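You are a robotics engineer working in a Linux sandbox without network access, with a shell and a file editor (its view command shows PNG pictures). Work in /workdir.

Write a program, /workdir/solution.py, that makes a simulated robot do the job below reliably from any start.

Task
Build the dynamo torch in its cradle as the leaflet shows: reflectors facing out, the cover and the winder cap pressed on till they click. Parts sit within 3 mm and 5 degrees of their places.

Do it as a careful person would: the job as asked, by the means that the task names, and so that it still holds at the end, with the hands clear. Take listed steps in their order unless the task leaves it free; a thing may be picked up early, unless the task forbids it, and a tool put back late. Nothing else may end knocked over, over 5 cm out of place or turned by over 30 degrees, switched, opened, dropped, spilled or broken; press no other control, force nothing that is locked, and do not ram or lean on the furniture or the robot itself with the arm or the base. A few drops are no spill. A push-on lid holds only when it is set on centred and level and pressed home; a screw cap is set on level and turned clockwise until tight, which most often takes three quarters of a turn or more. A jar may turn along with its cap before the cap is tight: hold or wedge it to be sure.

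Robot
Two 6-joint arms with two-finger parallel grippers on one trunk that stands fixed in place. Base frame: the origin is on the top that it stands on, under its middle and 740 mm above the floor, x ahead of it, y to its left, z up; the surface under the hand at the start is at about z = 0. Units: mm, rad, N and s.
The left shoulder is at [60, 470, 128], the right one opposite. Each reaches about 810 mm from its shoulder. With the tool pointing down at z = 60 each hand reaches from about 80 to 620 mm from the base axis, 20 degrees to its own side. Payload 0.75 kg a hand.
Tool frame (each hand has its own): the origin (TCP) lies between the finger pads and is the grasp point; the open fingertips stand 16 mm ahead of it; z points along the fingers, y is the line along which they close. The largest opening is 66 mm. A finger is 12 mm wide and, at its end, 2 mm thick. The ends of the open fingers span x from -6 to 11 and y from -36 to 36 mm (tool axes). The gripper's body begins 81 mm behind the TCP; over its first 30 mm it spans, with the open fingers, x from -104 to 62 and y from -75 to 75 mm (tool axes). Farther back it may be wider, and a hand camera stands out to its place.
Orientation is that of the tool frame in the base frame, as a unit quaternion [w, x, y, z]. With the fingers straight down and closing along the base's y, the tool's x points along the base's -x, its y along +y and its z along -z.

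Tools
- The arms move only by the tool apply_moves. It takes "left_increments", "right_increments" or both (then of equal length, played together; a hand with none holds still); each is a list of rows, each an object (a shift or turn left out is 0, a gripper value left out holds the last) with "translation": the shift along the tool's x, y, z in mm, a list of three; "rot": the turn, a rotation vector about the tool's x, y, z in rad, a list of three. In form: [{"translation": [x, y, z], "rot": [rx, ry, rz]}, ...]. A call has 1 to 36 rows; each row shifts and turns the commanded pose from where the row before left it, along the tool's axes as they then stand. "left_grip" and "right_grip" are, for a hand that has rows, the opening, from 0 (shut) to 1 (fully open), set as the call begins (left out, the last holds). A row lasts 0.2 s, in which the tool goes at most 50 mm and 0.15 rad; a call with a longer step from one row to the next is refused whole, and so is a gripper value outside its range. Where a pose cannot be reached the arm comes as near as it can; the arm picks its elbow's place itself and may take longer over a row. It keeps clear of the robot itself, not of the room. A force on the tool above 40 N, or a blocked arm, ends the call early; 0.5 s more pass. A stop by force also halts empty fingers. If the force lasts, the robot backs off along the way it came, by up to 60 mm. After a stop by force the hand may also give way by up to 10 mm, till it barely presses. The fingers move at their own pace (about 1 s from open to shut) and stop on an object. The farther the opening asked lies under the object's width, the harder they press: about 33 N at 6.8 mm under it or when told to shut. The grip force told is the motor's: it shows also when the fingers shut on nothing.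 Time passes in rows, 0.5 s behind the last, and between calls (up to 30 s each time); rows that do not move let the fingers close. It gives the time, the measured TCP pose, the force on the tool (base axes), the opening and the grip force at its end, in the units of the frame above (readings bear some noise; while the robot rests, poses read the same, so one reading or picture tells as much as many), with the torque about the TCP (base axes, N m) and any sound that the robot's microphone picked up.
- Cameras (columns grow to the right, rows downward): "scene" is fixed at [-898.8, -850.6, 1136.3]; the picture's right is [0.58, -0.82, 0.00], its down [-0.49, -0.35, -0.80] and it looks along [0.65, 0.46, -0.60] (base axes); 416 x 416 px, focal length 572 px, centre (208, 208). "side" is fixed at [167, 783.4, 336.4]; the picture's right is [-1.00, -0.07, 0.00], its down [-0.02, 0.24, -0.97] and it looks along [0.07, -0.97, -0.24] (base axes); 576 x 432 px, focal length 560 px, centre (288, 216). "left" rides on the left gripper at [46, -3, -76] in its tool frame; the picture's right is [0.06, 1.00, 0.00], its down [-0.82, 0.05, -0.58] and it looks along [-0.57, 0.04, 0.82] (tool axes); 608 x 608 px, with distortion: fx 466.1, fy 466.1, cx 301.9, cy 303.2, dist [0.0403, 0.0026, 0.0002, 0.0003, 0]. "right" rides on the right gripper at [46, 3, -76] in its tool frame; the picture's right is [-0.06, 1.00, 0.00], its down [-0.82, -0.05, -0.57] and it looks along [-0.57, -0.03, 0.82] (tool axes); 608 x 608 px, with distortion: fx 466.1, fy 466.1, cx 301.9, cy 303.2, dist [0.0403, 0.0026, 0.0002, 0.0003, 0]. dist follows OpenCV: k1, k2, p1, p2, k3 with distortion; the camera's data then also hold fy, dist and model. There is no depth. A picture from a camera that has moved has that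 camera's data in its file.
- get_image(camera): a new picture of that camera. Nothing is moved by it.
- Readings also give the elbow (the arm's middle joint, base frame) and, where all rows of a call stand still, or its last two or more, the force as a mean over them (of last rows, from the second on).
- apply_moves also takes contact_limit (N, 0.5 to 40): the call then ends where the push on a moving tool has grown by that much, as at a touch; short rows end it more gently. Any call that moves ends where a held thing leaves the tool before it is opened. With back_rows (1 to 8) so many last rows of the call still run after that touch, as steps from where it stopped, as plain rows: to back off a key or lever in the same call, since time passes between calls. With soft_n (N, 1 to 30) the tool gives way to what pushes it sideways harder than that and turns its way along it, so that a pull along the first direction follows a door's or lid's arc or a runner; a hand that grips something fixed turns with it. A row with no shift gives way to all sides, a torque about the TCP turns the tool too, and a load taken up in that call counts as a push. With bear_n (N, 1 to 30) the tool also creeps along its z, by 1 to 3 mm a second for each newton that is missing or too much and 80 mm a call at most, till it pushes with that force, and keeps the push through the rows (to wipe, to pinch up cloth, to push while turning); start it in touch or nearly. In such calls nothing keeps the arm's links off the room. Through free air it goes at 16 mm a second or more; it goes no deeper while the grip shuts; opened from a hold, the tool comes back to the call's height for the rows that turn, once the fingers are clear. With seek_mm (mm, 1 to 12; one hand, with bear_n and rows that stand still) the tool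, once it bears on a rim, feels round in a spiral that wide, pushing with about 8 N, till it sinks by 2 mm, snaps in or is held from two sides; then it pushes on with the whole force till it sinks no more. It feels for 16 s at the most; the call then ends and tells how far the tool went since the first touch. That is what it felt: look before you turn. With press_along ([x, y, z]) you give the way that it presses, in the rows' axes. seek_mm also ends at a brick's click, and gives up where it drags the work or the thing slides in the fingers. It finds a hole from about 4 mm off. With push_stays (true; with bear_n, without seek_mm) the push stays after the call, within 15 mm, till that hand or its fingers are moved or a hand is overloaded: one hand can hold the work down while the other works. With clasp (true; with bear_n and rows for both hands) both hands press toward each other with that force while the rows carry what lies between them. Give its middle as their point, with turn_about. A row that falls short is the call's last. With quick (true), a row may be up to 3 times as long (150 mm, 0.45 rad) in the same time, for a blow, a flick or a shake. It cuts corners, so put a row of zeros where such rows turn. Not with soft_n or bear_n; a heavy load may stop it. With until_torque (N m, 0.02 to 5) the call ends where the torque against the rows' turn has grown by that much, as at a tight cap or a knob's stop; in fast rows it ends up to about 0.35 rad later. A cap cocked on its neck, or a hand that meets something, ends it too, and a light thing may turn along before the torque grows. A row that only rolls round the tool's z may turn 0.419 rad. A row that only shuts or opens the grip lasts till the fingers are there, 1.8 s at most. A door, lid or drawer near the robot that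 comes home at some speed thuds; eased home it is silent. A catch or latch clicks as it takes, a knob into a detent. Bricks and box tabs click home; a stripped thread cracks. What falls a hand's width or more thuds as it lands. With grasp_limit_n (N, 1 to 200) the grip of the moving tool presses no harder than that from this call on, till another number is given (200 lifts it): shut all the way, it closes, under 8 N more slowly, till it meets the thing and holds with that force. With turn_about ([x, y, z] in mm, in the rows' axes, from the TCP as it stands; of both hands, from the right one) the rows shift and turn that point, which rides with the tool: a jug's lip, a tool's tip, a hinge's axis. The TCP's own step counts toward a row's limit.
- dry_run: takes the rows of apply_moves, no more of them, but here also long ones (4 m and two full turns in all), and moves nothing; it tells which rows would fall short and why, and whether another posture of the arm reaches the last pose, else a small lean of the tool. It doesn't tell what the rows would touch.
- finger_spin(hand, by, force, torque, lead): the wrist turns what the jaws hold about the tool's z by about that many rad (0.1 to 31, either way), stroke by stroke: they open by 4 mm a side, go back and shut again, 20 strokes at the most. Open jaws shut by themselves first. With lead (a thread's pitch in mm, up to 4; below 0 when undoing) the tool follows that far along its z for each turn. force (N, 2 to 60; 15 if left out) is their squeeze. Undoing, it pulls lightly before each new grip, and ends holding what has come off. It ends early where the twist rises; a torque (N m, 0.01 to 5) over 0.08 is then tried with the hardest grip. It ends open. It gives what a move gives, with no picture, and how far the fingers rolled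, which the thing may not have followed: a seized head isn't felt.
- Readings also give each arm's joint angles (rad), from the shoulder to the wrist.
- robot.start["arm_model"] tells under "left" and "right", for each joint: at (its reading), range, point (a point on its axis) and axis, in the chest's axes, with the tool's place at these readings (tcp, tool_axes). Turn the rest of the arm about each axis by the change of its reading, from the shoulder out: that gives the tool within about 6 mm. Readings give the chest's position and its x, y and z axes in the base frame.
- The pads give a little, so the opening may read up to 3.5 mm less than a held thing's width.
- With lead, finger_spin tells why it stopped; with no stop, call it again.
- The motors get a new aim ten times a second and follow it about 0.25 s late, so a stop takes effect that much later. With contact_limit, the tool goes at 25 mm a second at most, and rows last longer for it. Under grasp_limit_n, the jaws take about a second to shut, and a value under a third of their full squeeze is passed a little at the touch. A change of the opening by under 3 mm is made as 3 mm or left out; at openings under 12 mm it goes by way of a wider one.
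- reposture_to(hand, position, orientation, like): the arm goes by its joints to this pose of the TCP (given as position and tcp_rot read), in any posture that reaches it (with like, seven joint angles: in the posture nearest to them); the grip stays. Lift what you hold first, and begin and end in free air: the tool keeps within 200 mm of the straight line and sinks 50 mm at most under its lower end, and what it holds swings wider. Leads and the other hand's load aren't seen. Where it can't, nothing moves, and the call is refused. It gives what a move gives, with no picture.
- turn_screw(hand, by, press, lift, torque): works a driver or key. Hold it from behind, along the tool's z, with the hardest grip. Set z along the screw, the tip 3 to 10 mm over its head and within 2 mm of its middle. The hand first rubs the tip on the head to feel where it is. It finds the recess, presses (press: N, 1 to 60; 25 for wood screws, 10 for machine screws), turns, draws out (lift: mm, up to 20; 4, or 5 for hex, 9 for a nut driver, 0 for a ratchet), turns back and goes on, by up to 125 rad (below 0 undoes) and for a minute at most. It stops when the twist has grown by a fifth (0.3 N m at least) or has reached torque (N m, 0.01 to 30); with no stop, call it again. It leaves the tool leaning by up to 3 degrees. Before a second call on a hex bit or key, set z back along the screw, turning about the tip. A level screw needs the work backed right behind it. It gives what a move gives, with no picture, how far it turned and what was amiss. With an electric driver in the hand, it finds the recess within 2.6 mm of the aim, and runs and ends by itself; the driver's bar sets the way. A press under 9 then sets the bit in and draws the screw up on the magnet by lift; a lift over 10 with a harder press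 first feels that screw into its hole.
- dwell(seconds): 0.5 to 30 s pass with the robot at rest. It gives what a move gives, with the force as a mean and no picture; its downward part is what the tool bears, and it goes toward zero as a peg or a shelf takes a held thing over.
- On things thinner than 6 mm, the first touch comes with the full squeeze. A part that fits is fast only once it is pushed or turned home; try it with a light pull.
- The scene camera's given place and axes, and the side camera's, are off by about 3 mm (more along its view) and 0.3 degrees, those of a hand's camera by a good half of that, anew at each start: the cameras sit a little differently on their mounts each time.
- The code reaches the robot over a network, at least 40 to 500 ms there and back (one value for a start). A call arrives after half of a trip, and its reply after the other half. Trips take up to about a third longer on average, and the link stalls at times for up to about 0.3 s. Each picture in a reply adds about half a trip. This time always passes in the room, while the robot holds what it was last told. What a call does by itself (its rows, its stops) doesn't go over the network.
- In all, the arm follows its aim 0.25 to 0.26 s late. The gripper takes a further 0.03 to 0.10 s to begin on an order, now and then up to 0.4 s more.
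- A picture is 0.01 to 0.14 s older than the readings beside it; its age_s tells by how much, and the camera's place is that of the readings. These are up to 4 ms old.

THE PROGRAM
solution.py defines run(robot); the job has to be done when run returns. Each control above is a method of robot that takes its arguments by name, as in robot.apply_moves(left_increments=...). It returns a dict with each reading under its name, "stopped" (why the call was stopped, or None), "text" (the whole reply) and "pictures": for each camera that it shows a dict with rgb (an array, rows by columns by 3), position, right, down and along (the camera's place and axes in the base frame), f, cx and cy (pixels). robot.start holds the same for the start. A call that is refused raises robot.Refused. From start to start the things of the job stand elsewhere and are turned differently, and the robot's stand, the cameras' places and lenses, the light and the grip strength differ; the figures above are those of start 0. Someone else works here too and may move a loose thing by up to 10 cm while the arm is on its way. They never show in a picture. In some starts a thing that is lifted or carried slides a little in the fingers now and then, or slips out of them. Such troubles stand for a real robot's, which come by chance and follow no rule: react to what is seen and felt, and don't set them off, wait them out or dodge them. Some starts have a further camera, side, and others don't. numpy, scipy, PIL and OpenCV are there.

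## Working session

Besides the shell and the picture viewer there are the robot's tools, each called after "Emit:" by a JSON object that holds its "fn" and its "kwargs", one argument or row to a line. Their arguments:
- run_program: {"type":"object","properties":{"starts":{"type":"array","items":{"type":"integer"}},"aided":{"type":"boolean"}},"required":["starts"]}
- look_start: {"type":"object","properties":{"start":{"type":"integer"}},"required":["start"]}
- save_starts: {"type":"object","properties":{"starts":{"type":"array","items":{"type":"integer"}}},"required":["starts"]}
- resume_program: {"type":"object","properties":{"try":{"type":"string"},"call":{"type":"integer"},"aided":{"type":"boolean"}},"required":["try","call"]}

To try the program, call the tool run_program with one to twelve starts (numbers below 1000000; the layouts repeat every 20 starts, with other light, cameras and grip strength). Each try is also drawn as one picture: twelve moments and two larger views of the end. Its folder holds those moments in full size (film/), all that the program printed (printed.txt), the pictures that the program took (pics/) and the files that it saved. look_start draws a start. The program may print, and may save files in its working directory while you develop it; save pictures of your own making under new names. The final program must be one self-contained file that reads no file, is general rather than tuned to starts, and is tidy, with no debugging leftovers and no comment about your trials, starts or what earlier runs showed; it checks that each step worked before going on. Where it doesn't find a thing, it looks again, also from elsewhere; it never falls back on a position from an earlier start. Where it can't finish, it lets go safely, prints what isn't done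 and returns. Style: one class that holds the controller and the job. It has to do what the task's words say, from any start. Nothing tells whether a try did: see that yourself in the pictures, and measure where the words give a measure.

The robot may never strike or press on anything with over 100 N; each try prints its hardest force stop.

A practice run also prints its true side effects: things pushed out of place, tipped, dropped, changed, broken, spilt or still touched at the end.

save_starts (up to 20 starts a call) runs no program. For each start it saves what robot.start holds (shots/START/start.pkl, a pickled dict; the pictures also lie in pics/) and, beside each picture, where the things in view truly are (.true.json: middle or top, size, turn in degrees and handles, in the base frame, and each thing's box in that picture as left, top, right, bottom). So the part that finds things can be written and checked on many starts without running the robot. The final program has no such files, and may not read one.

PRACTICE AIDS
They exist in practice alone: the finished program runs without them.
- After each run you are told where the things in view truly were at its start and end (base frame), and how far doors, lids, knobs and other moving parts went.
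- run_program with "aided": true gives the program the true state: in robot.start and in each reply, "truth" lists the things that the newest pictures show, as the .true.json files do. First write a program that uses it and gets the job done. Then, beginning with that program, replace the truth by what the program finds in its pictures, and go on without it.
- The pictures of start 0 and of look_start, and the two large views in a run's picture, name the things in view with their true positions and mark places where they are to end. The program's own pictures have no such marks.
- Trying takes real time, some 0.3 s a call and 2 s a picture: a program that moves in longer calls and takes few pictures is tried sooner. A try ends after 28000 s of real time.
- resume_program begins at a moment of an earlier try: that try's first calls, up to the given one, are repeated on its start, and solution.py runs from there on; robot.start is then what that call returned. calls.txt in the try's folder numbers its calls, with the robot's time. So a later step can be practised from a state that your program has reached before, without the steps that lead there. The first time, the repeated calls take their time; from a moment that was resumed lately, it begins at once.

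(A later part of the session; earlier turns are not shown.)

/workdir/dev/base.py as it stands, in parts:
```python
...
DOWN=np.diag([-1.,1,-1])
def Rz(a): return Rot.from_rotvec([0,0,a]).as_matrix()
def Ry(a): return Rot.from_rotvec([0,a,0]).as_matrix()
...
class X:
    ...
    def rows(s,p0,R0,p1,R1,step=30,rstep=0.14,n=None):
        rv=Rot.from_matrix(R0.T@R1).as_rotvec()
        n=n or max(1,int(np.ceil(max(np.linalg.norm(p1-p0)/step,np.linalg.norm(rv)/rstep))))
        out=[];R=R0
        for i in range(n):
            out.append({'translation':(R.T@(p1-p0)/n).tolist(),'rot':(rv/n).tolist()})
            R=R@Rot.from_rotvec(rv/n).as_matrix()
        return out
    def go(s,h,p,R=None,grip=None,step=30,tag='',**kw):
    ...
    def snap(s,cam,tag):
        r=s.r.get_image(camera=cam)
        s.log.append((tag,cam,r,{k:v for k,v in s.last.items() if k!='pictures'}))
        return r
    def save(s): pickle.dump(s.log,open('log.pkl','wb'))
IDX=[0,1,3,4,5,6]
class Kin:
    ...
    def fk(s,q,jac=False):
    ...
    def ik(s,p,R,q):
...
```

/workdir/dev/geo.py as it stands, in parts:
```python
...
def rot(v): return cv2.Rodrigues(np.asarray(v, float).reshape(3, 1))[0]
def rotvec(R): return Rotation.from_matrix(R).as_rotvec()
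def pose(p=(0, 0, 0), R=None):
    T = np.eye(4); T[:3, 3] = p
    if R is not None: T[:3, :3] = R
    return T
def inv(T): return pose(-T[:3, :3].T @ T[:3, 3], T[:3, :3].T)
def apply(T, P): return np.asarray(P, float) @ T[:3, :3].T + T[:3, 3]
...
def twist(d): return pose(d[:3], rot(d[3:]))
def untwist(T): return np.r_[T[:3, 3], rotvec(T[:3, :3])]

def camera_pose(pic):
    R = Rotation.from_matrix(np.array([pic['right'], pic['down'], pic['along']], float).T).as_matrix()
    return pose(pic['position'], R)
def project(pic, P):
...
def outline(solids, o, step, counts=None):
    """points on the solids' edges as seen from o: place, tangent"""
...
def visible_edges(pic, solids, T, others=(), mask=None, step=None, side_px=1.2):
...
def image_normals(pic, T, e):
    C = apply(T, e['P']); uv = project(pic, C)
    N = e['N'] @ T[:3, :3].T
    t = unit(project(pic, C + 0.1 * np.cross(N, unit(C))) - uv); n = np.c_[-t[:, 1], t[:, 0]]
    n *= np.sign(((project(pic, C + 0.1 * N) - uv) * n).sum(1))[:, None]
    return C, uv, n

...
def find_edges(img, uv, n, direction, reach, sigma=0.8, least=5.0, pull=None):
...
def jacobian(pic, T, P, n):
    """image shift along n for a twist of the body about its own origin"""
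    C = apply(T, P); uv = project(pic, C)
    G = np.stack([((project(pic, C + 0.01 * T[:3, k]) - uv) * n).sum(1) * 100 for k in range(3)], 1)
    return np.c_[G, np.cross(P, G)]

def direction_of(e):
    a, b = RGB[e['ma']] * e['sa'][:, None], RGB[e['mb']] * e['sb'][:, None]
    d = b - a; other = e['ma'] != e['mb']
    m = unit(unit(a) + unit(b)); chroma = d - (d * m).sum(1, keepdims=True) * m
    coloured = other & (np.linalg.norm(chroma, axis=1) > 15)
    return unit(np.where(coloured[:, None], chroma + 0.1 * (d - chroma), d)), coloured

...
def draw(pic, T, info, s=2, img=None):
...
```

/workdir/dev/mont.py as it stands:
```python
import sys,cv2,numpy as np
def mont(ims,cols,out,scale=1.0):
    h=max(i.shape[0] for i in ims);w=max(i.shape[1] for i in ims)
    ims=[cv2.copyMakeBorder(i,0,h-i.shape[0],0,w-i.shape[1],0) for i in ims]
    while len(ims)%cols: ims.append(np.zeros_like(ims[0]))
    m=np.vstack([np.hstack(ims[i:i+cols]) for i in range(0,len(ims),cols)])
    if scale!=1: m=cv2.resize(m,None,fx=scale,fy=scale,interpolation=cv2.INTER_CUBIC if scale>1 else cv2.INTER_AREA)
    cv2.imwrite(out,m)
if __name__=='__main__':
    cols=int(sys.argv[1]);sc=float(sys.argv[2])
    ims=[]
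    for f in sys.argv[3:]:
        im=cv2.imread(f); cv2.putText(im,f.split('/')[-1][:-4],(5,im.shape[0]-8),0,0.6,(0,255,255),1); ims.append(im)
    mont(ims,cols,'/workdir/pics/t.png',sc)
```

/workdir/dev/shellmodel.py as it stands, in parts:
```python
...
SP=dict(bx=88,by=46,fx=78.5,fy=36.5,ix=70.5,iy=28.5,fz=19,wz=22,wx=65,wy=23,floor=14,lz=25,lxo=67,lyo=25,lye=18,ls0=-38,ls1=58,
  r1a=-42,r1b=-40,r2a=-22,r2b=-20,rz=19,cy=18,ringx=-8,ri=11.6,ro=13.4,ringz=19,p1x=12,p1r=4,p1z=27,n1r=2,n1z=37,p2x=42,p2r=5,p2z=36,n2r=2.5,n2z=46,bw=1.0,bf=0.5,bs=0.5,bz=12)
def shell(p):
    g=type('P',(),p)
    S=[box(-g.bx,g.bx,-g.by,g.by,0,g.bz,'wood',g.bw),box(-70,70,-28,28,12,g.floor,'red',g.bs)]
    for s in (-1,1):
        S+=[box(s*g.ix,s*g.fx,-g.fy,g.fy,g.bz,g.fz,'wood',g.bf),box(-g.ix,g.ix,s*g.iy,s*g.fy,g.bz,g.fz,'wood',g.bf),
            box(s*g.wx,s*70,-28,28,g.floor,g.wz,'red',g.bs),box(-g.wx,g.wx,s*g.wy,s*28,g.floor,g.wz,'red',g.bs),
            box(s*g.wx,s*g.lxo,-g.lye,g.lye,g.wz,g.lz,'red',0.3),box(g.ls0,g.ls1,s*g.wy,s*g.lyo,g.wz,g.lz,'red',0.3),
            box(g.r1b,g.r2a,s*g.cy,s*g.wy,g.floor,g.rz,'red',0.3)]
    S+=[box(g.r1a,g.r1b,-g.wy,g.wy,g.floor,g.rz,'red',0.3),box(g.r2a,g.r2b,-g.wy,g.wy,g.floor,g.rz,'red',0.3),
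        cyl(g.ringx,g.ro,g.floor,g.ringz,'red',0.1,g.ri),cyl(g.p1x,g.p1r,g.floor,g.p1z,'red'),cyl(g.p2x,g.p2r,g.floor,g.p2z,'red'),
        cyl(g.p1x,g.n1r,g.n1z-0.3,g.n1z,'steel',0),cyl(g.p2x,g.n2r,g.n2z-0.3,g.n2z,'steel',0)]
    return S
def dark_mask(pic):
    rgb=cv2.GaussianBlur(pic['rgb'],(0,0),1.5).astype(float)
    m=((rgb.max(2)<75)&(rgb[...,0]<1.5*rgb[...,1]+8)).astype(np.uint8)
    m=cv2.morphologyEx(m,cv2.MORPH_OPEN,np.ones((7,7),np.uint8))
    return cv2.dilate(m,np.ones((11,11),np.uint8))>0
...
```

View /workdir/pics/t.png

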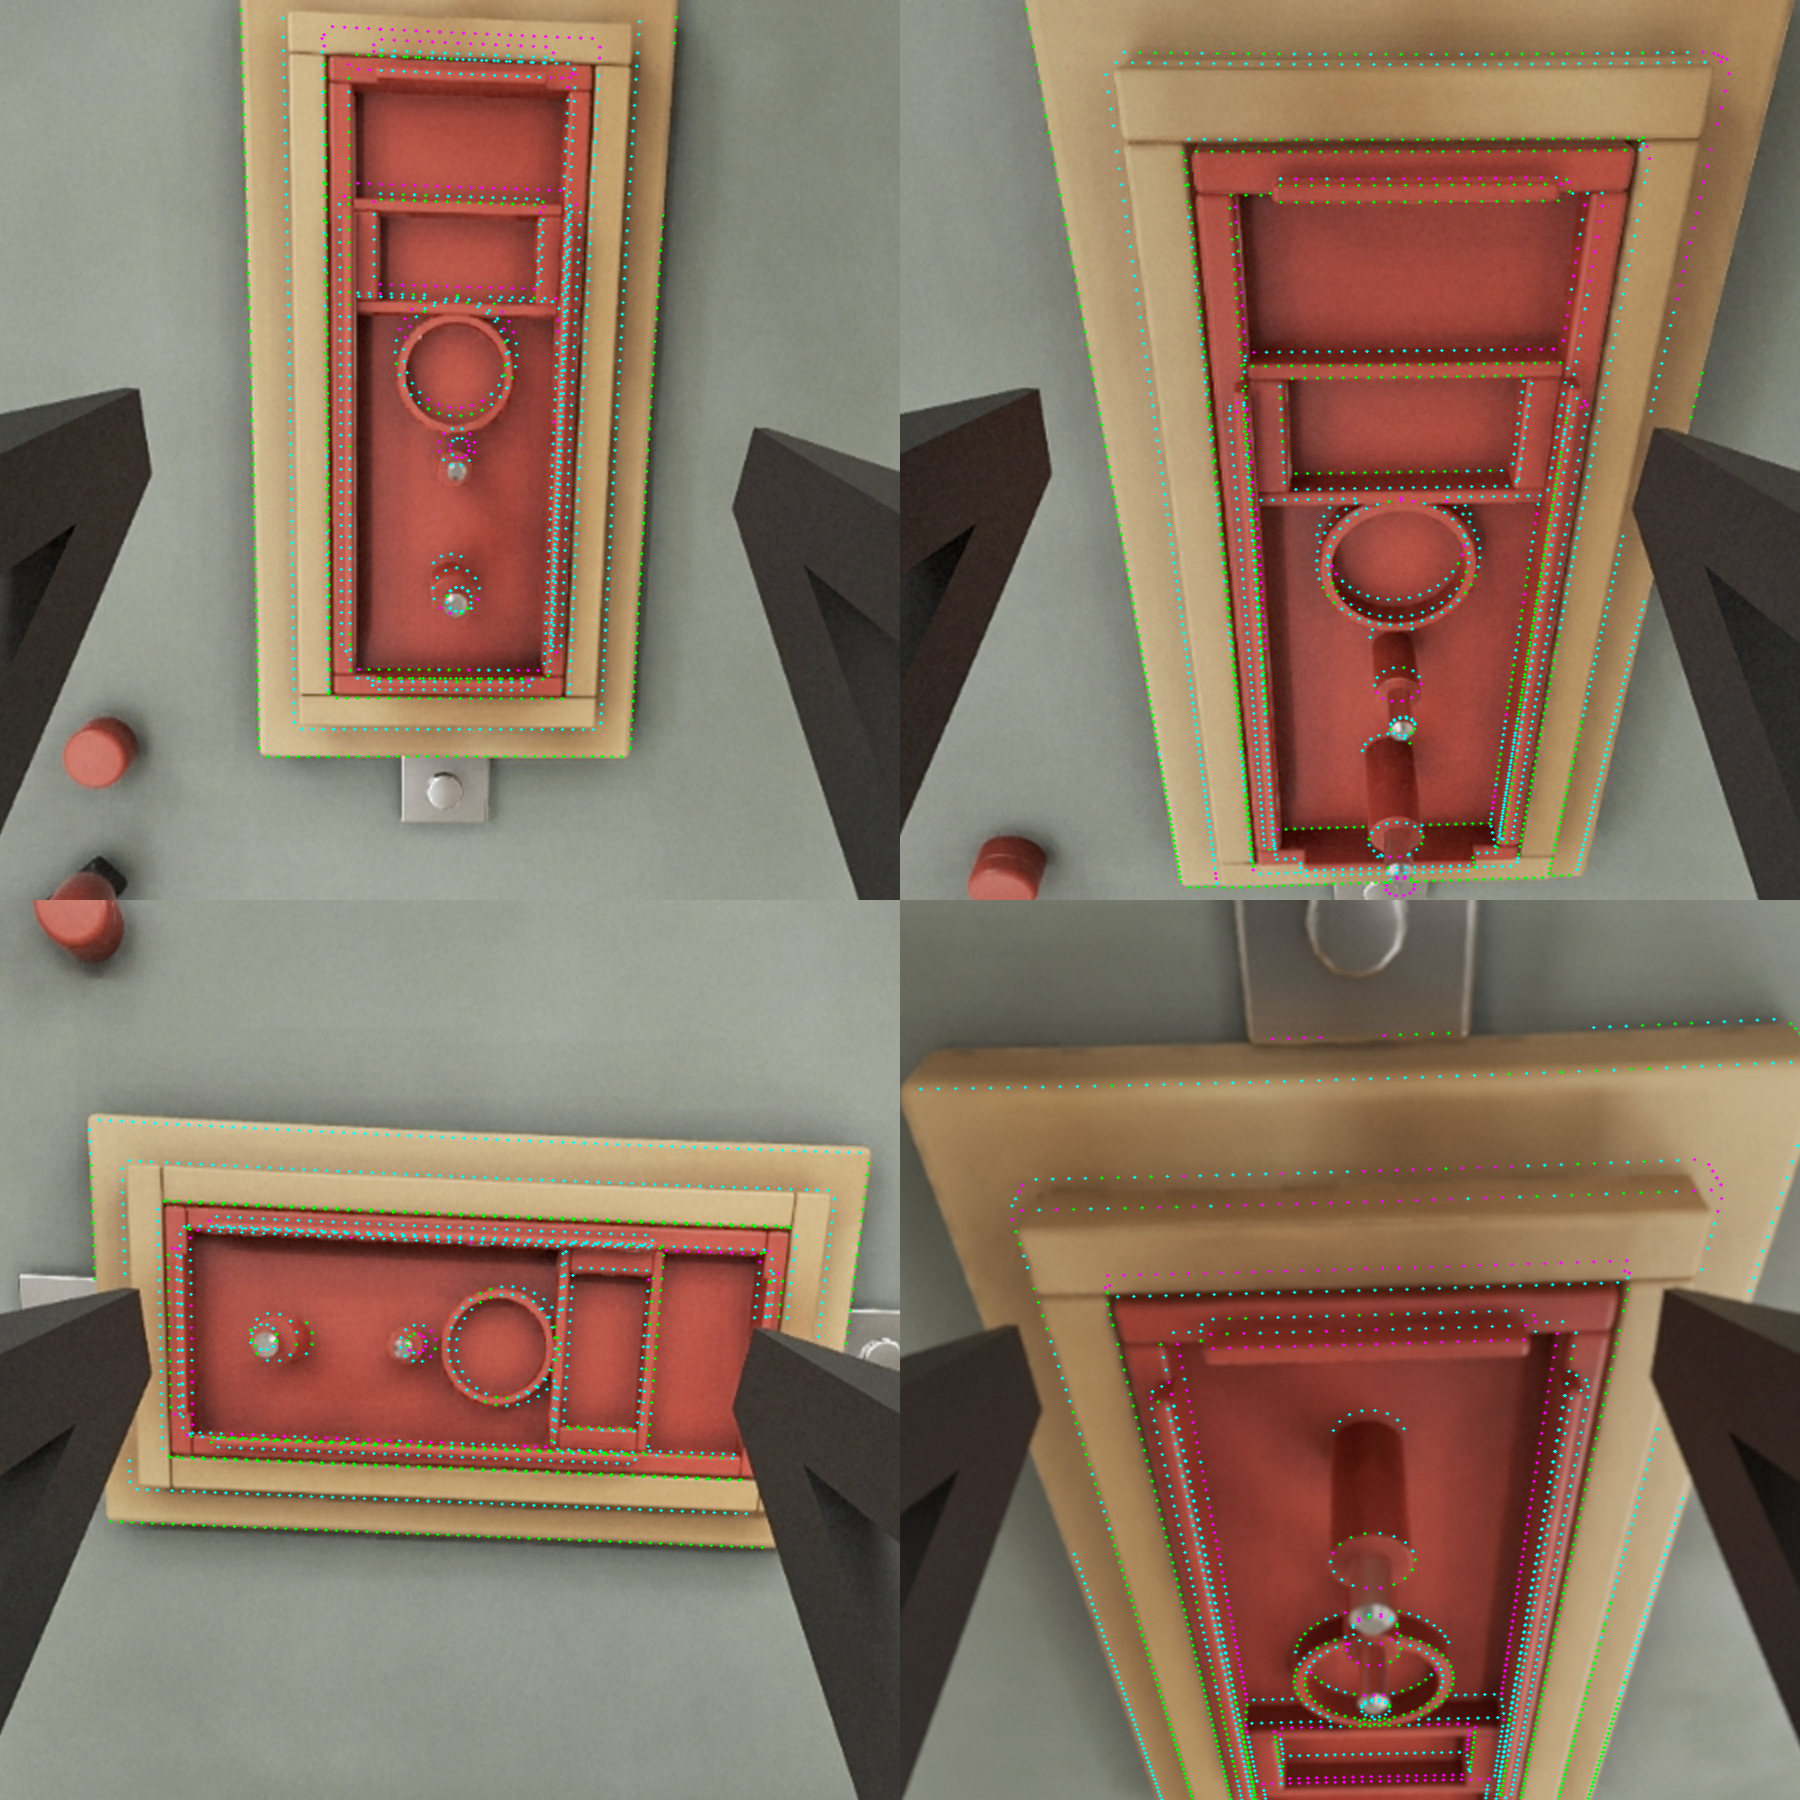

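```bash
cd /workdir; cat > dev/ba.py <<'E'
from geo import *
def bundle(views,model,p,free,plan,prior=2.0,verbose=True,posesig=(20,20,20,.1,.1,.1)):
    """views: dict(pic,img,T,mask,[T0],[others])"""
    p=dict(p);p0=dict(p);n=len(free)
    for reach,only in plan:
        S=model(p);M=[]
        for v in views:
            e=visible_edges(v['pic'],S,v['T'],v.get('others',()),v['mask'])
            C,uv,nn=image_normals(v['pic'],v['T'],e);d,col=direction_of(e)
            off,sc=find_edges(v['img'],uv,nn,d,reach,sigma=max(0.8,reach/12))
            o=inv(v['T'])[:3,3];Jp=np.zeros((len(uv),n))
            for k,name in enumerate(free):
                q=dict(p);q[name]+=0.02
                Pr=outline(model(q),o,e['step'],e['counts'])[1][e['idx']]
                Jp[:,k]=((project(v['pic'],apply(v['T'],Pr))-uv)*nn).sum(1)/0.02
            M.append((e,uv,nn,off,sc,(sc>0)*np.minimum(1,sc/15)*(col if only else 1),Jp,jacobian(v['pic'],v['T'],e['P'],nn)))
        x=np.zeros(n+6*len(views))
        for it in range(7):
            scale=max(0.6,reach*0.55**(it+1))
            H=np.zeros((len(x),len(x)));g=np.zeros(len(x))
            H[:n,:n]+=np.eye(n)/prior**2;g[:n]+=np.array([p0[k]-p[k] for k in free])/prior**2
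            for i,(e,uv,nn,off,sc,w0,Jp,J) in enumerate(M):
                ix=np.r_[np.arange(n),n+6*i+np.arange(6)];A=np.c_[Jp,J]
                r=off-A@x[ix];w=w0/(1+(r/scale)**2)**2
                H[np.ix_(ix,ix)]+=A.T@(A*w[:,None]);g[ix]+=A.T@(w*off)
                W0=1/np.array(views[i].get('sig',posesig),float)**2
                H[ix[n:],ix[n:]]+=W0
                if 'T0' in views[i]: g[ix[n:]]+=W0*untwist(inv(views[i]['T'])@views[i]['T0'])
                views[i]['info']=dict(e=e,r=r,sc=sc,fit=np.mean((sc>0)&(abs(r)<1)))
            x=np.linalg.solve(H,g)
        for k,name in enumerate(free): p[name]+=x[k]
        for i,v in enumerate(views): v['T']=v['T']@twist(x[n+6*i:n+6*i+6])
        if verbose: print(reach,'fit %.2f'%np.mean([v['info']['fit'] for v in views]))
    sd=np.sqrt(np.diag(np.linalg.inv(H))[:n])
    print(' '.join('%s=%.2f(%.2f)'%(k,p[k],s) for k,s in zip(free,sd)))
    return p
E
cat > dev/a4.py <<'E'
import sys;sys.path.insert(0,'/workdir/dev')
from shellmodel import *
from ba import *
from mont import mont
import pickle
np.set_printoptions(precision=2, suppress=True, linewidth=170)
log=pickle.load(open('/workdir/runs/004_start1/log.pkl','rb'));Ts=pickle.load(open('/workdir/dev/T0.pkl','rb'))
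W=pose([233.5,38,0],rot([0,0,np.radians(-91)]))
V=[]
for (t,c,r,l),T in zip(log,Ts):
    pic=r['pictures'][c];V.append(dict(pic=pic,img=pic['rgb'].astype(np.float32),T=T,mask=dark_mask(pic),c=c))
p=dict(SP,fx=77.5,fy=35.5,bx=87.5,by=45.5,p1x=14)
p=bundle(V,shell,p,['bx','by','fx','fy','fz','wz'],[(25,1),(20,1),(12,1),(8,1)])
free=[k for k in p if k not in('bw','bf','bs','bz','ix','iy')]
p=bundle(V,shell,p,free,[(10,0),(7,0),(5,0),(4,0),(3,0),(3,0)])
p=bundle(V,shell,p,free+['bw','bf','bs','ix','iy'],[(3,0),(2,0),(2,0)])
for i,v in enumerate(V):
    E=W@inv(v['T']); Cm=camera_pose(v['pic'])
    print(i,v['c'],'%.2f'%v['info']['fit'],E[:3,3]-Cm[:3,3],np.degrees(rotvec(E[:3,:3]@Cm[:3,:3].T)))
pickle.dump((p,[v['T'] for v in V]),open('/workdir/dev/T1.pkl','wb'))
mont([draw(V[i]['pic'],V[i]['T'],V[i]['info'])[:900,150:1050] for i in (2,10,5,23)],2,'/workdir/pics/t.png')
E
time python3 dev/a4.py
```

```text
25 fit 0.38
20 fit 0.43
12 fit 0.51
8 fit 0.54
bx=88.97(0.04) by=47.29(0.02) fx=77.33(0.13) fy=36.25(0.16) fz=20.36(0.07) wz=22.75(0.06)
10 fit 0.67
7 fit 0.71
5 fit 0.73
4 fit 0.74
3 fit 0.75
3 fit 0.75
bx=89.43(0.03) by=47.68(0.02) fx=77.87(0.02) fy=36.20(0.01) fz=21.02(0.04) wz=24.11(0.05) wx=64.37(0.02) wy=22.85(0.01) floor=16.42(0.04) lz=26.30(0.04) lxo=66.39(0.03) lyo=24.65(0.01) lye=17.63(0.08) ls0=-39.49(0.09) ls1=59.51(0.11) r1a=-41.99(0.03) r1b=-39.65(0.03) r2a=-21.17(0.03) r2b=-18.79(0.03) rz=22.38(0.04) cy=17.50(0.03) ringx=-5.91(0.02) ri=11.26(0.02) ro=13.17(0.02) ringz=21.50(0.05) p1x=14.96(0.03) p1r=3.98(0.03) p1z=29.62(0.10) n1r=1.85(0.03) n1z=38.52(0.08) p2x=42.74(0.03) p2r=4.95(0.03) p2z=37.06(0.09) n2r=2.42(0.03) n2z=45.55(0.07)
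3 fit 0.75
2 fit 0.76
2 fit 0.76
bx=87.95(0.06) by=46.84(0.04) fx=76.67(0.04) fy=35.64(0.03) fz=21.07(0.06) wz=23.93(0.06) wx=63.41(0.03) wy=22.51(0.02) floor=16.44(0.06) lz=26.43(0.05) lxo=65.44(0.04) lyo=24.32(0.01) lye=17.41(0.06) ls0=-38.98(0.09) ls1=58.65(0.11) r1a=-41.43(0.03) r1b=-39.17(0.03) r2a=-20.89(0.03) r2b=-18.58(0.03) rz=22.55(0.06) cy=17.29(0.03) ringx=-5.86(0.02) ri=11.11(0.02) ro=12.98(0.02) ringz=21.69(0.06) p1x=14.71(0.03) p1r=3.91(0.03) p1z=29.67(0.11) n1r=1.83(0.03) n1z=38.41(0.09) p2x=42.11(0.04) p2r=4.86(0.03) p2z=36.98(0.10) n2r=2.39(0.03) n2z=45.34(0.08) bw=-0.12(0.15) bf=0.05(0.10) bs=1.37(0.05) ix=69.41(0.24) iy=28.23(0.03)
0 left 0.87 [-2.17 -8.86 -2.35] [-2.23 -2.42 -3.81]
1 left 0.77 [-2.5  -8.39 -0.84] [-2.22 -2.29 -3.96]
2 left 0.82 [-4.56 -6.59 -3.83] [-2.37 -1.06 -3.25]
3 left 0.76 [-4.23 -4.83 -3.06] [-2.62 -2.5  -3.87]
4 left 0.76 [-7.85 -3.17 -1.47] [-2.79 -2.32 -3.8 ]
5 left 0.84 [-9.18 -3.09 -5.41] [-2.66 -2.97 -2.12]
6 left 0.70 [ -4.55 -12.23   0.61] [-1.91 -2.61 -3.66]
7 left 0.77 [ -8.04 -13.35   2.54] [-1.85 -2.75 -3.54]
8 left 0.80 [-10.57 -14.22   2.69] [-1.57 -1.97 -4.52]
9 left 0.83 [ 0.19 -8.63  0.48] [-1.28 -4.07 -3.21]
10 left 0.73 [-2.23 -9.34 -0.47] [-2.22 -2.3  -4.13]
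11 left 0.72 [-3.11 -7.74 -0.68] [-2.45 -2.31 -3.9 ]
12 right 0.83 [ 1.2   1.32 -6.04] [-1.49  0.1   0.19]
13 right 0.78 [ 1.21  0.79 -4.65] [-1.57  0.15  0.29]
14 right 0.81 [ 0.03 -2.   -6.18] [-1.46  0.1  -0.05]
15 right 0.68 [ 3.06  2.87 -5.43] [-1.61 -0.12  0.53]
16 right 0.74 [ 5.45  1.4  -6.73] [-1.6   0.04  0.45]
17 right 0.82 [ 1.49  0.35 -7.25] [-1.31  0.35  1.11]
18 right 0.71 [-0.17  1.38 -5.66] [-1.57  0.37  0.54]
19 right 0.73 [-0.83 -1.49 -7.36] [-1.37  0.23  0.42]
20 right 0.80 [ 1.94 -1.33 -7.23] [-1.25 -0.32 -0.29]
21 right 0.55 [ 0.4   6.96 -2.51] [-0.51  1.67  1.67]
22 right 0.70 [ 0.78  0.44 -4.07] [-1.52  0.1   0.49]
23 right 0.64 [ 1.22  2.95 -3.71] [-1.58  0.25  0.61]
real	0m54.281s
user	0m55.887s
sys	0m0.208s
```

View /workdir/pics/t.png

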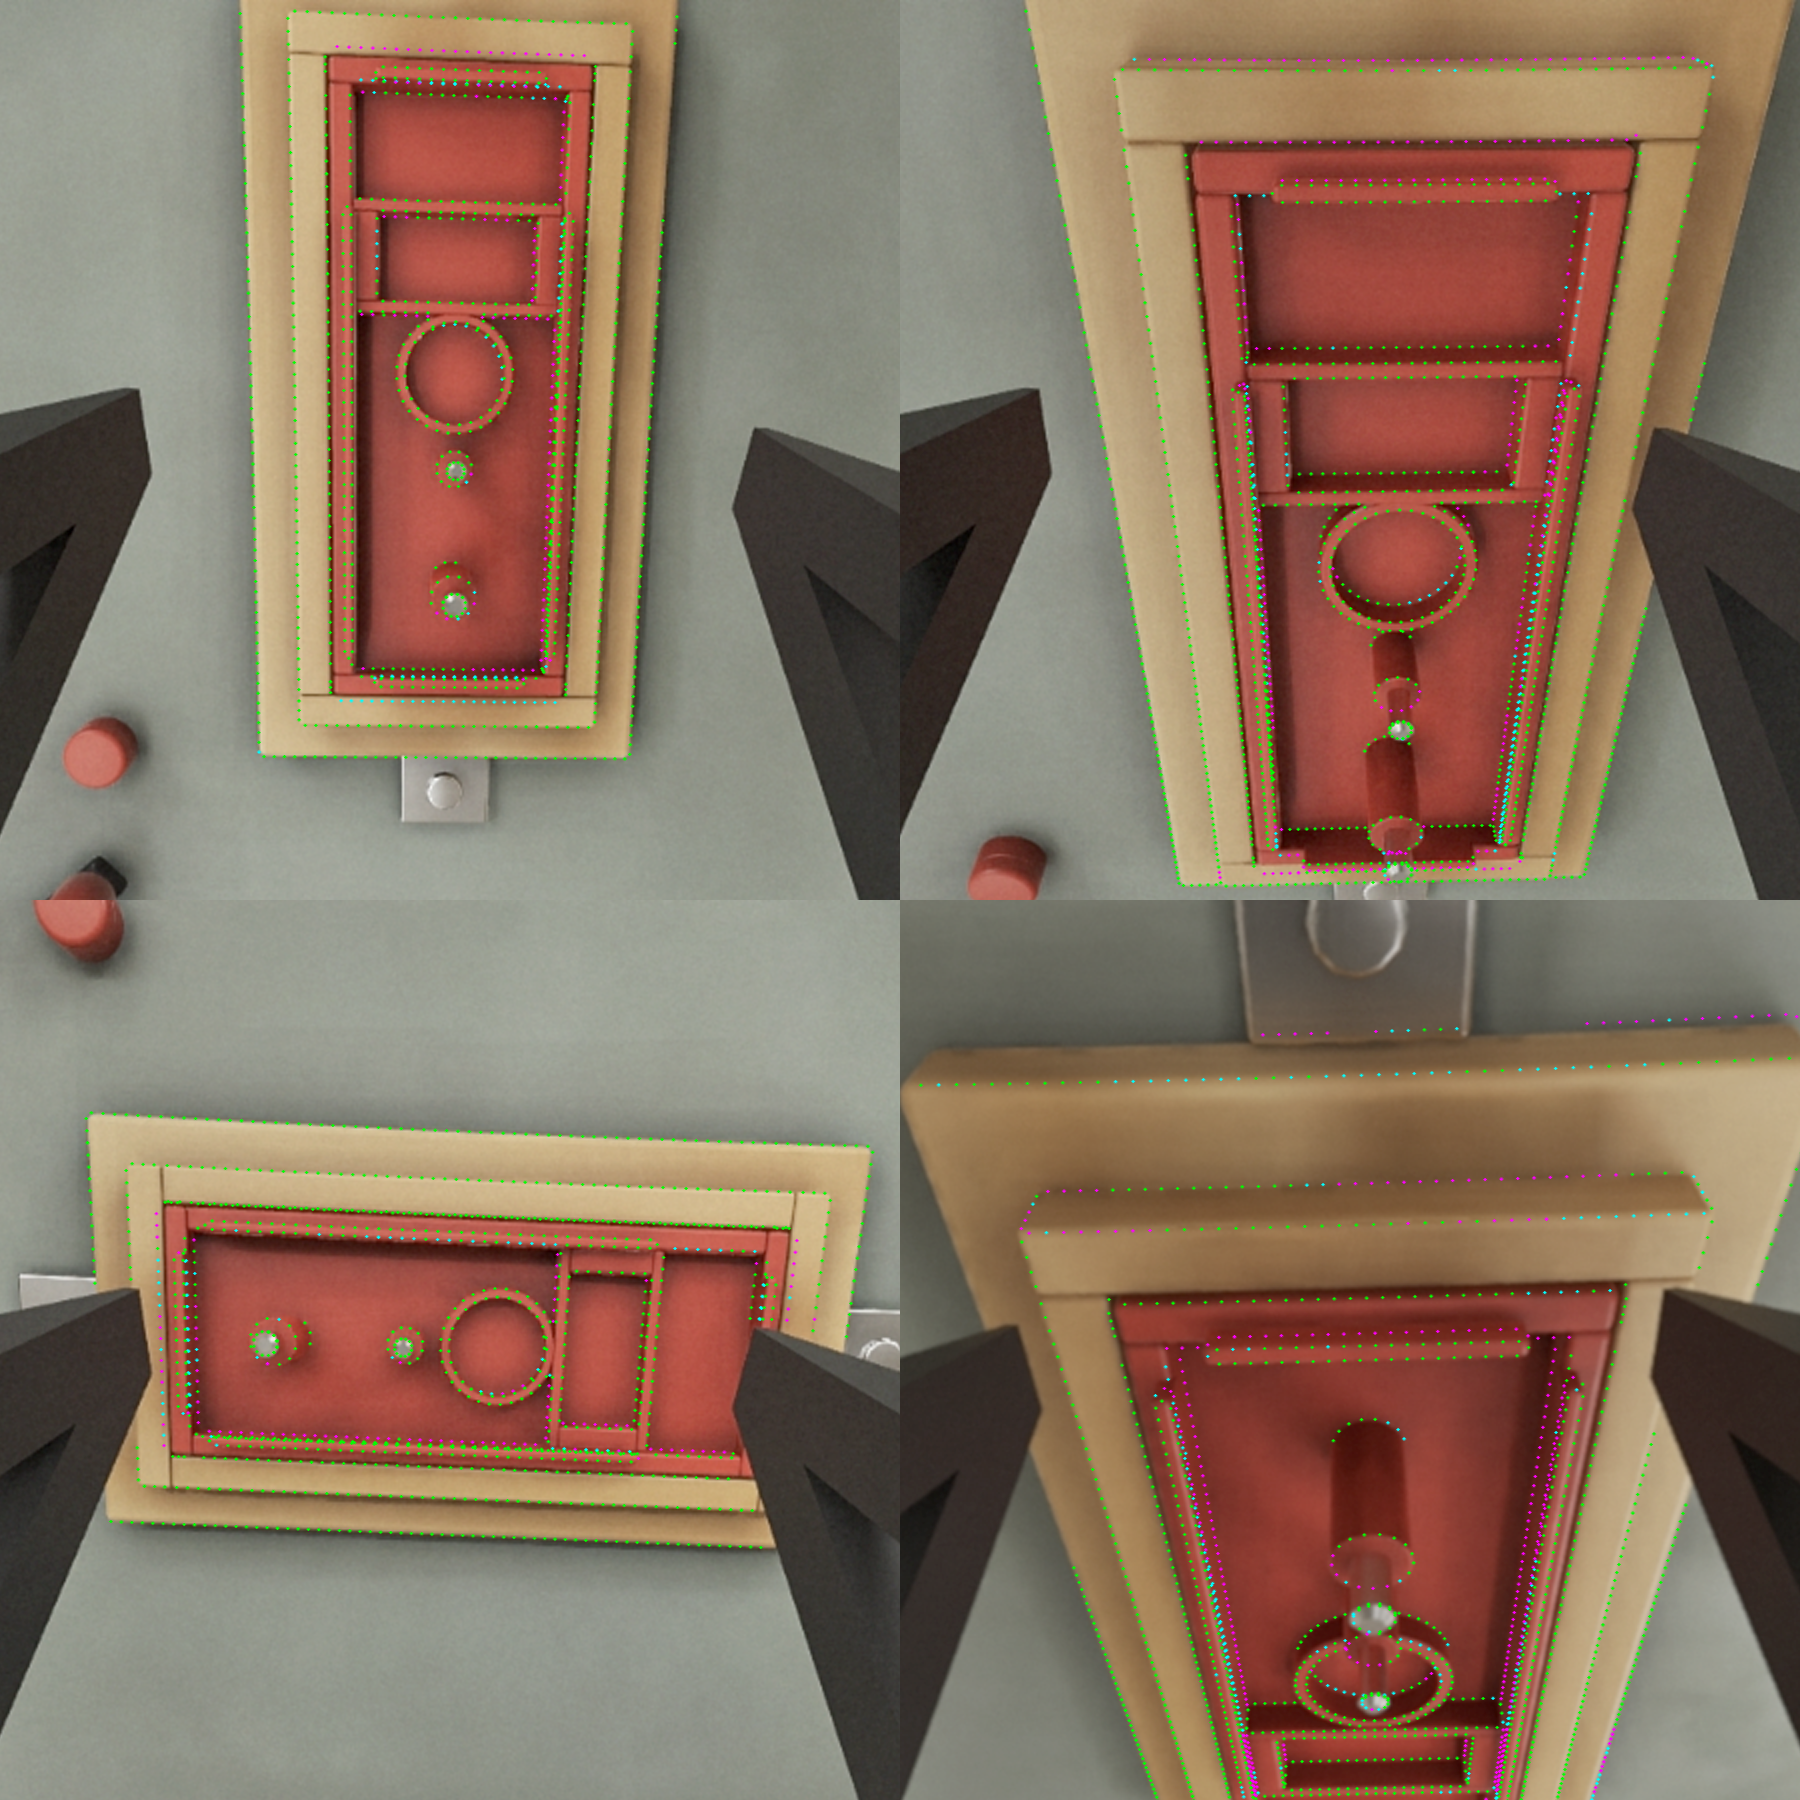

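```bash
cd /workdir; sed -i "s/box(s\*g.wx,s\*70,-28,28,g.floor,g.wz,'red',g.bs),box(-g.wx,g.wx,s\*g.wy,s\*28,g.floor,g.wz,'red',g.bs)/box(s*g.wx,s*g.ox,-g.oy,g.oy,g.floor,g.wz,'red',g.bs),box(-g.wx,g.wx,s*g.wy,s*g.oy,g.floor,g.wz,'red',g.bs)/; s/box(-70,70,-28,28,12,g.floor,'red',g.bs)/box(-69,69,-27,27,12,g.floor,'red',g.bs)/; s/bz=12)/bz=12,ox=70,oy=28,b0=0)/; s/box(-g.bx,g.bx,-g.by,g.by,0,g.bz/box(-g.bx,g.bx,-g.by,g.by,g.b0,g.bz/" dev/shellmodel.py; cat > dev/a5.py <<'E'
import sys;sys.path.insert(0,'/workdir/dev')
from shellmodel import *
from ba import *
from mont import mont
import pickle
np.set_printoptions(precision=2, suppress=True, linewidth=170)
log=pickle.load(open('/workdir/runs/004_start1/log.pkl','rb'));p,Ts=pickle.load(open('/workdir/dev/T1.pkl','rb'))
W=pose([233.5,38,0],rot([0,0,np.radians(-91)]))
V=[]
k=1.023
for n in p:
    if n in('bw','bf','bs','bz'):continue
    p[n]=12+(p[n]-12)*k if n.endswith('z') or n=='floor' else p[n]*k
p.update(ox=70,oy=28,bs=.5,bf=.5,bw=.5,ix=70.5,iy=28.5,p1x=15,p2x=43,ringx=-6,wx=65,wy=23,b0=0)
for (t,c,r,l),T in zip(log,Ts):
    T=T.copy();T[:3,3]=(apply(T,[0,0,12]))*k-T[:3,:3]@[0,0,12]
    pic=r['pictures'][c];V.append(dict(pic=pic,img=pic['rgb'].astype(np.float32),T=T,mask=dark_mask(pic),c=c))
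free=[k for k in p if k not in('bz','ix','iy','p2x','wx','wy','ringx')]
p=bundle(V,shell,p,free,[(4,0),(3,0),(3,0),(2,0),(2,0)])
for i,v in enumerate(V):
    E=W@inv(v['T']); Cm=camera_pose(v['pic'])
    print(i,v['c'],'%.2f'%v['info']['fit'],E[:3,3]-Cm[:3,3],np.degrees(rotvec(E[:3,:3]@Cm[:3,:3].T)))
pickle.dump((p,[v['T'] for v in V]),open('/workdir/dev/T2.pkl','wb'))
mont([draw(V[i]['pic'],V[i]['T'],V[i]['info'])[:900,150:1050] for i in (10,23)],2,'/workdir/pics/t.png')
E
time python3 dev/a5.py
```

```text
4 fit 0.77
3 fit 0.76
3 fit 0.76
2 fit 0.76
2 fit 0.77
bx=90.21(0.05) by=48.06(0.04) fx=78.65(0.04) fy=36.58(0.02) fz=21.29(0.06) wz=22.73(0.06) floor=16.47(0.06) lz=26.73(0.05) lxo=67.03(0.03) lyo=24.89(0.01) lye=17.81(0.06) ls0=-40.00(0.08) ls1=60.03(0.08) r1a=-42.45(0.03) r1b=-40.15(0.03) r2a=-21.42(0.03) r2b=-19.06(0.02) rz=22.73(0.06) cy=17.69(0.03) ri=11.38(0.02) ro=13.29(0.02) ringz=21.86(0.06) p1x=15.04(0.03) p1r=4.01(0.03) p1z=30.05(0.11) n1r=1.86(0.03) n1z=39.02(0.09) p2r=5.00(0.03) p2z=37.61(0.10) n2r=2.42(0.03) n2z=46.15(0.08) bw=0.29(0.15) bf=0.46(0.11) bs=1.31(0.05) ox=71.02(0.03) oy=29.01(0.02) b0=2.67(0.16)
0 left 0.84 [-2.4  -6.78  2.65] [-2.17 -2.41 -3.8 ]
1 left 0.78 [-2.72 -6.8   3.  ] [-2.19 -2.29 -3.95]
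2 left 0.83 [-4.9 -6.6  1.6] [-2.39 -1.09 -3.25]
3 left 0.80 [-5.62 -3.22  1.86] [-2.65 -2.4  -3.87]
4 left 0.85 [-10.24  -3.23   3.51] [-2.78 -2.26 -3.78]
5 left 0.82 [-9.7  -2.98  0.09] [-2.71 -3.02 -2.11]
6 left 0.69 [ -3.33 -10.82   5.53] [-1.92 -2.7  -3.69]
7 left 0.76 [ -6.44 -13.25   7.59] [-1.89 -2.88 -3.52]
8 left 0.80 [-10.14 -14.4    8.22] [-1.6  -1.92 -4.52]
9 left 0.81 [-0.06 -4.51  3.99] [-1.29 -4.1  -3.2 ]
10 left 0.78 [-2.65 -7.07  2.73] [-2.22 -2.36 -4.11]
11 left 0.74 [-3.36 -6.91  2.95] [-2.45 -2.31 -3.9 ]
12 right 0.85 [ 1.1  -0.92 -0.69] [-1.54  0.09  0.2 ]
13 right 0.73 [ 1.2  -0.91 -0.74] [-1.62  0.14  0.29]
14 right 0.82 [ 0.24 -2.79 -1.22] [-1.52  0.16 -0.05]
15 right 0.71 [ 2.07  0.52 -1.47] [-1.57  0.09  0.47]
16 right 0.79 [ 3.55  0.71 -2.32] [-1.62  0.13  0.45]
17 right 0.79 [ 1.46 -0.32 -2.37] [-1.35  0.35  1.11]
18 right 0.69 [ 0.97 -0.97 -1.77] [-1.56  0.2   0.54]
19 right 0.74 [ 1.3  -2.11 -2.96] [-1.44  0.15  0.46]
20 right 0.81 [ 2.69 -2.08 -2.55] [-1.31 -0.29 -0.27]
21 right 0.59 [-0.15  3.16 -1.26] [-0.44  1.29  1.68]
22 right 0.73 [ 0.8  -0.69 -1.82] [-1.52  0.11  0.46]
23 right 0.66 [ 1.21 -0.02 -1.63] [-1.52  0.27  0.6 ]
real	0m26.607s
user	0m27.382s
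sys	0m0.212s
```

```bash
cd /workdir; cat > dev/a6.py <<'E'
import sys;sys.path.insert(0,'/workdir/dev')
from geo import *
from base import Kin,IDX
from scipy.optimize import least_squares
import pickle
np.set_printoptions(precision=2, suppress=True, linewidth=170)
log=pickle.load(open('/workdir/runs/004_start1/log.pkl','rb'));p,Ts=pickle.load(open('/workdir/dev/T2.pkl','rb'))
st=pickle.load(open('/workdir/shots/1/start.pkl','rb'))
for h in ('left','right'):
    k=Kin(st['arm_model'][h]);D=[]
    M=inv(pose(k.p0,k.R0))@camera_pose(st['pictures'][h])
    for (t,c,r,l),T in zip(log,Ts):
        if c!=h: continue
        Tt=camera_pose(r['pictures'][c])@inv(M)
        q0=np.array(l[h+'_joint angles'])[IDX]
        q=k.ik(Tt[:3,3],Tt[:3,:3],q0)
        D.append((q,T,q0))
    W=pose([233.5,38,-1.4],rot([0,0,np.radians(-91)]))
    for q,T,q0 in D:
        E=W@inv(T)@inv(M); qt=k.ik(E[:3,3],E[:3,:3],q)
        print(h,q,'q-q0',(q-q0)*1000,'true-q',(qt-q)*1000)
    def res(x,show=False):
        out=[]
        for q,T,_ in D:
            C=pose(*k.fk(q+x[:6]))@M@twist(x[6:12])
            e=untwist(inv(W@twist([x[12],x[13],0,0,0,x[14]]))@C@T@pose([0,0,25]))-[0,0,25,0,0,0]
            if show: print(e[:3],np.degrees(e[3:]))
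            out.append(e/[.5,.5,.5,.003,.003,.003])
        return np.r_[np.concatenate(out),x/np.r_[[.05]*6,1.5,1.5,1.5,.003,.003,.003,.4,.4,.005]]
    s=least_squares(res,np.zeros(15),loss='soft_l1');print(s.x[:6]*1000,s.x[6:9],s.x[9:12]*1000,s.x[12:]);res(s.x,True)
E
python3 dev/a6.py
```

```text
left [ 1.15  0.25  1.56 -0.    1.38 -0.42] q-q0 [ 2.3  -2.76  3.23 -3.6  -2.24  1.02] true-q [ 25.78  -9.76   3.08 -25.15 -45.29 -34.18]
left [ 1.17  0.34  1.56 -0.    1.26 -0.4 ] q-q0 [ 1.72 -0.77  1.57 -2.63 -7.76  0.75] true-q [ 24.67 -10.56   4.51 -23.5  -44.95 -36.16]
left [ 1.25  0.8   0.65 -0.16  2.13 -0.37] q-q0 [ 0.91  2.46 -2.64 -4.7   0.65 -1.87] true-q [ 22.22  -3.34  -7.84 -18.06 -39.7  -33.28]
left [ 1.24  0.25  1.54 -0.    1.38  0.45] q-q0 [ 1.34 -0.34 -0.64 -1.97  0.03  3.87] true-q [ 29.11 -16.67  12.52 -25.98 -53.36 -32.03]
left [1.29 0.32 1.42 0.   1.42 1.29] q-q0 [ 1.08 -0.16  1.3   0.04 -0.38  1.35] true-q [ 32.72 -14.77   9.33 -25.98 -52.04 -28.14]
left [1.02 0.55 1.08 0.37 1.76 1.05] q-q0 [ 0.44  3.33 -4.27  5.66  3.64 -2.17] true-q [ 26.78 -25.12  30.68 -26.71 -65.65 -34.04]
left [ 1.09  0.35  1.4  -0.01  1.43 -1.27] q-q0 [-1.06 -2.47  3.85 -2.55 -6.32 -3.19] true-q [ 27.09  -5.97  -3.55 -27.88 -42.17 -31.84]
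left [ 1.09  0.46  1.21 -0.    1.5  -2.04] q-q0 [ 0.12 -2.51  3.33 -0.05 -6.26 -0.67] true-q [ 29.29  -2.09  -9.38 -30.37 -41.09 -28.72]
left [ 1.33  0.34  1.43 -0.34  1.34 -1.75] q-q0 [ 0.34 -3.56  3.76 -5.57 -5.26  2.06] true-q [ 31.76   2.96 -17.86 -26.41 -33.01 -33.05]
left [ 0.96 -0.08  2.13  0.35  0.78 -0.83] q-q0 [ 1.48 -2.64  2.14 -0.77 -4.53  2.07] true-q [ 27.94 -15.7    8.6  -33.57 -47.76 -28.77]
left [ 1.15  0.29  1.71  0.    1.16 -0.43] q-q0 [ 1.27 -0.39 -0.92 -4.34  0.71  2.14] true-q [ 26.75 -11.17   5.41 -24.59 -46.52 -34.29]
left [ 1.2   0.46  1.4  -0.    1.31 -0.37] q-q0 [ 1.99 -0.38  0.35 -3.13 -2.34  0.83] true-q [ 24.11 -11.97   7.2  -23.63 -49.97 -36.77]
[ 30.72  -4.85   3.65 -28.19 -53.1  -39.57] [ 1.75  0.18 -2.67] [-0.07 -2.78 -1.85] [ 0.67  0.26 -0.01]
[ 0.1  -0.1   0.16] [ 0.01 -0.05 -0.01]
[0.37 0.05 0.13] [ 0.12 -0.07 -0.01]
[0.62 0.33 0.25] [ 0.3   0.01 -0.17]
[-0.1  -0.14 -0.21] [-0.07  0.09  0.08]
[-0.32  0.27 -0.44] [0.09 0.04 0.07]
[ 1.41 -0.39  0.63] [-0.08 -0.02 -0.06]
[ 0.09  0.03 -0.25] [-0.06  0.02 -0.03]
[ 0.04 -0.28 -0.14] [-0.07  0.07 -0.07]
[-0.72  0.63 -0.01] [ 0.1   0.04 -0.01]
[ 0.1   0.11 -0.18] [-0.13 -0.07  0.06]
[-0.13  0.35  0.22] [ 0.03 -0.03  0.01]
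[-0.04 -0.29  0.02] [0.04 0.11 0.01]
right [ 1.21  0.47  1.15 -0.01  1.52 -0.35] q-q0 [-0.38  0.54  0.19 -0.24  2.38 -1.11] true-q [-0.41 11.23 -6.92 -8.18 21.39 -3.62]
right [ 1.22  0.58  1.15 -0.01  1.42 -0.35] q-q0 [-0.26  3.08 -1.66 -0.33  1.83  0.03] true-q [ -0.61  13.48 -11.33  -7.44  25.16  -4.74]
right [ 1.26  1.    0.28 -0.08  2.08 -0.34] q-q0 [  0.3   10.73 -23.67  -2.09  16.32  -0.13] true-q [ -0.97 -27.12  69.63  -5.43 -16.5   -0.25]
right [1.24 0.33 1.55 0.07 1.07 0.43] q-q0 [ 0.84 -0.04  2.18  0.47 -2.67  0.92] true-q [ -1.65  18.43 -17.52  -7.01  25.98  -6.1 ]
right [1.3  0.4  1.4  0.05 1.14 1.28] q-q0 [ 2.36 -0.27 -1.29 -2.4   0.29  6.69] true-q [ -5.74  20.96 -22.92  -3.65  30.37 -11.49]
right [1.04 0.63 1.03 0.47 1.53 0.96] q-q0 [ 0.37  2.03 -4.73  3.09  2.86  1.21] true-q [ -0.42  20.82 -23.73  -8.48  32.08  -5.19]
right [ 1.11  0.43  1.4   0.1   1.15 -1.28] q-q0 [ 0.97  1.53 -1.46 -3.26  4.56  1.59] true-q [-0.36 11.7  -7.23 -8.95 22.02 -5.62]
right [ 1.11  0.54  1.17  0.09  1.25 -2.05] q-q0 [ 0.95  4.11 -6.28 -5.59  7.5  -0.55] true-q [-2.68  7.07  0.54 -7.75 16.79 -8.31]
right [ 1.34  0.41  1.41 -0.34  1.07 -1.65] q-q0 [ 0.86  0.63 -1.75 -8.94  4.58  3.45] true-q [-4.14  7.07  2.53 -9.24 11.92 -1.07]
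right [ 1.02  0.15  2.13  0.86  0.44 -1.28] q-q0 [-0.71  0.1   0.17  1.38 -0.93  3.98] true-q [ -2.85  20.5  -19.09   9.68  37.08 -21.21]
right [ 1.22  0.62  1.26  0.08  1.06 -0.39] q-q0 [-0.05  4.81 -6.88 -2.93  7.59  0.15] true-q [  0.29  14.72 -12.95  -7.71  24.06  -3.68]
right [ 1.16  0.4   1.65  0.1   0.91 -0.47] q-q0 [ 1.16 -0.64  3.29  0.37  2.23 -1.21] true-q [ -0.21  16.68 -13.81  -7.14  23.98  -5.33]
[ -2.35  11.39 -14.85  -8.62  30.06   0.62] [ 1.38 -0.96  2.23] [ 0.14  0.27 -0.04] [-0.07 -0.03 -0.01]
[ 0.09 -0.03 -0.17] [ 0.   -0.06  0.04]
[-0.02  0.02 -0.29] [ 0.08  0.01 -0.  ]
[-0.04 -0.06 -0.07] [ 0.1  -0.06 -0.01]
[ 0.02 -0.07  0.24] [ 0.01 -0.01  0.02]
[ 0.25 -0.26  0.19] [ 0.16  0.04 -0.03]
[-0.19 -0.03  0.14] [ 0.02 -0.02 -0.06]
[-0.09 -0.07 -0.03] [-0.09 -0.01 -0.03]
[-0.05 -0.19 -0.24] [-0.1  -0.14 -0.02]
[0.2  0.23 0.19] [-0.   -0.22  0.05]
[-0.12  0.89  0.08] [ 0.39 -0.11 -0.12]
[-0.06 -0.06 -0.02] [-0.03 -0.06  0.05]
[-0.07  0.01  0.34] [-0.01 -0.02  0.01]
```

```bash
cd /workdir; cat dev/base.py - > solution.py <<'E'
def look(target,dist,yaw,pitch):
    R=Rz(yaw)@Ry(pitch)@DOWN
    return np.array(target)-R@np.array([46,0,-76])-dist*(R@np.array([-0.42,0,0.907])),R
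def wxyz(R):
    q=Rot.from_matrix(R).as_quat(); return [float(q[3]),float(q[0]),float(q[1]),float(q[2])]
def run(robot):
    x=X(robot); K={h:Kin(robot.start['arm_model'][h]) for h in ('left','right')}
    fr=[]
    x.go('right',[300,-300,250],DOWN)
    h='left';k=K[h]
    x.go(h,[230,80,130],Rz(-np.pi/2)@DOWN)
    def sync(p,R):
        x.last=robot.reposture_to(hand=h,position=list(map(float,p)),orientation=wxyz(R),like=x.last[h+'_joint angles']); x.cmd[h]=(np.array(p,float),R)
    sync([230,80,110],Rz(-np.pi/2)@DOWN)
    q=k.ik(*x.cmd[h],np.array(x.last['left_joint angles'])[IDX])
    def rec(tag,q): fr.append((tag,q.copy(),{a:b for a,b in x.last.items() if a not in('pictures','truth')}))
    def step(tag,q,n=1,rest=0):
        p,R=k.fk(q); rows=x.rows(*x.cmd[h],p,R,n=n)+[{}]*rest; x.last=robot.apply_moves(left_increments=rows); x.cmd[h]=(p,R); rec(tag,q)
    for i in range(10): step('zero',q)
    for i in range(14): q[5]+=0.004; step('j5',q)
    for i in range(8):
        q[5]-=0.004; step('j5rest',q,1,0); x.last=robot.dwell(seconds=1); rec('dwell',q)
    for j in (0,2,4,3):
        for i in range(30): q[j]+=0.001; step('slow%d'%j,q)
    for i in range(10): q[0]-=0.008; step('ramp0',q,8)
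    for i in range(10): q[0]+=0.008; step('ramp0fast',q,1)
    pickle.dump(fr,open('fr.pkl','wb'))
    x.go('left',[250,330,120],Rz(-np.pi/2)@DOWN)
    x.go('right',[380,-330,120],Rz(np.pi/2)@DOWN)
    for g in (1,0.75,0.5,0.3,0.15,0):
        x.last=robot.apply_moves(left_increments=[{}]*3,right_increments=[{}]*3,left_grip=g,right_grip=g)
        print(g,x.last['time'],x.last['left_opening'],x.last['right_opening'],x.last['left_grip_force'])
        x.snap('left','finger');x.snap('right','finger')
    x.last=robot.apply_moves(left_increments=[{}]*3,right_increments=[{}]*3,left_grip=1,right_grip=1)
    x.save()
E
```

```text
(no output)
```

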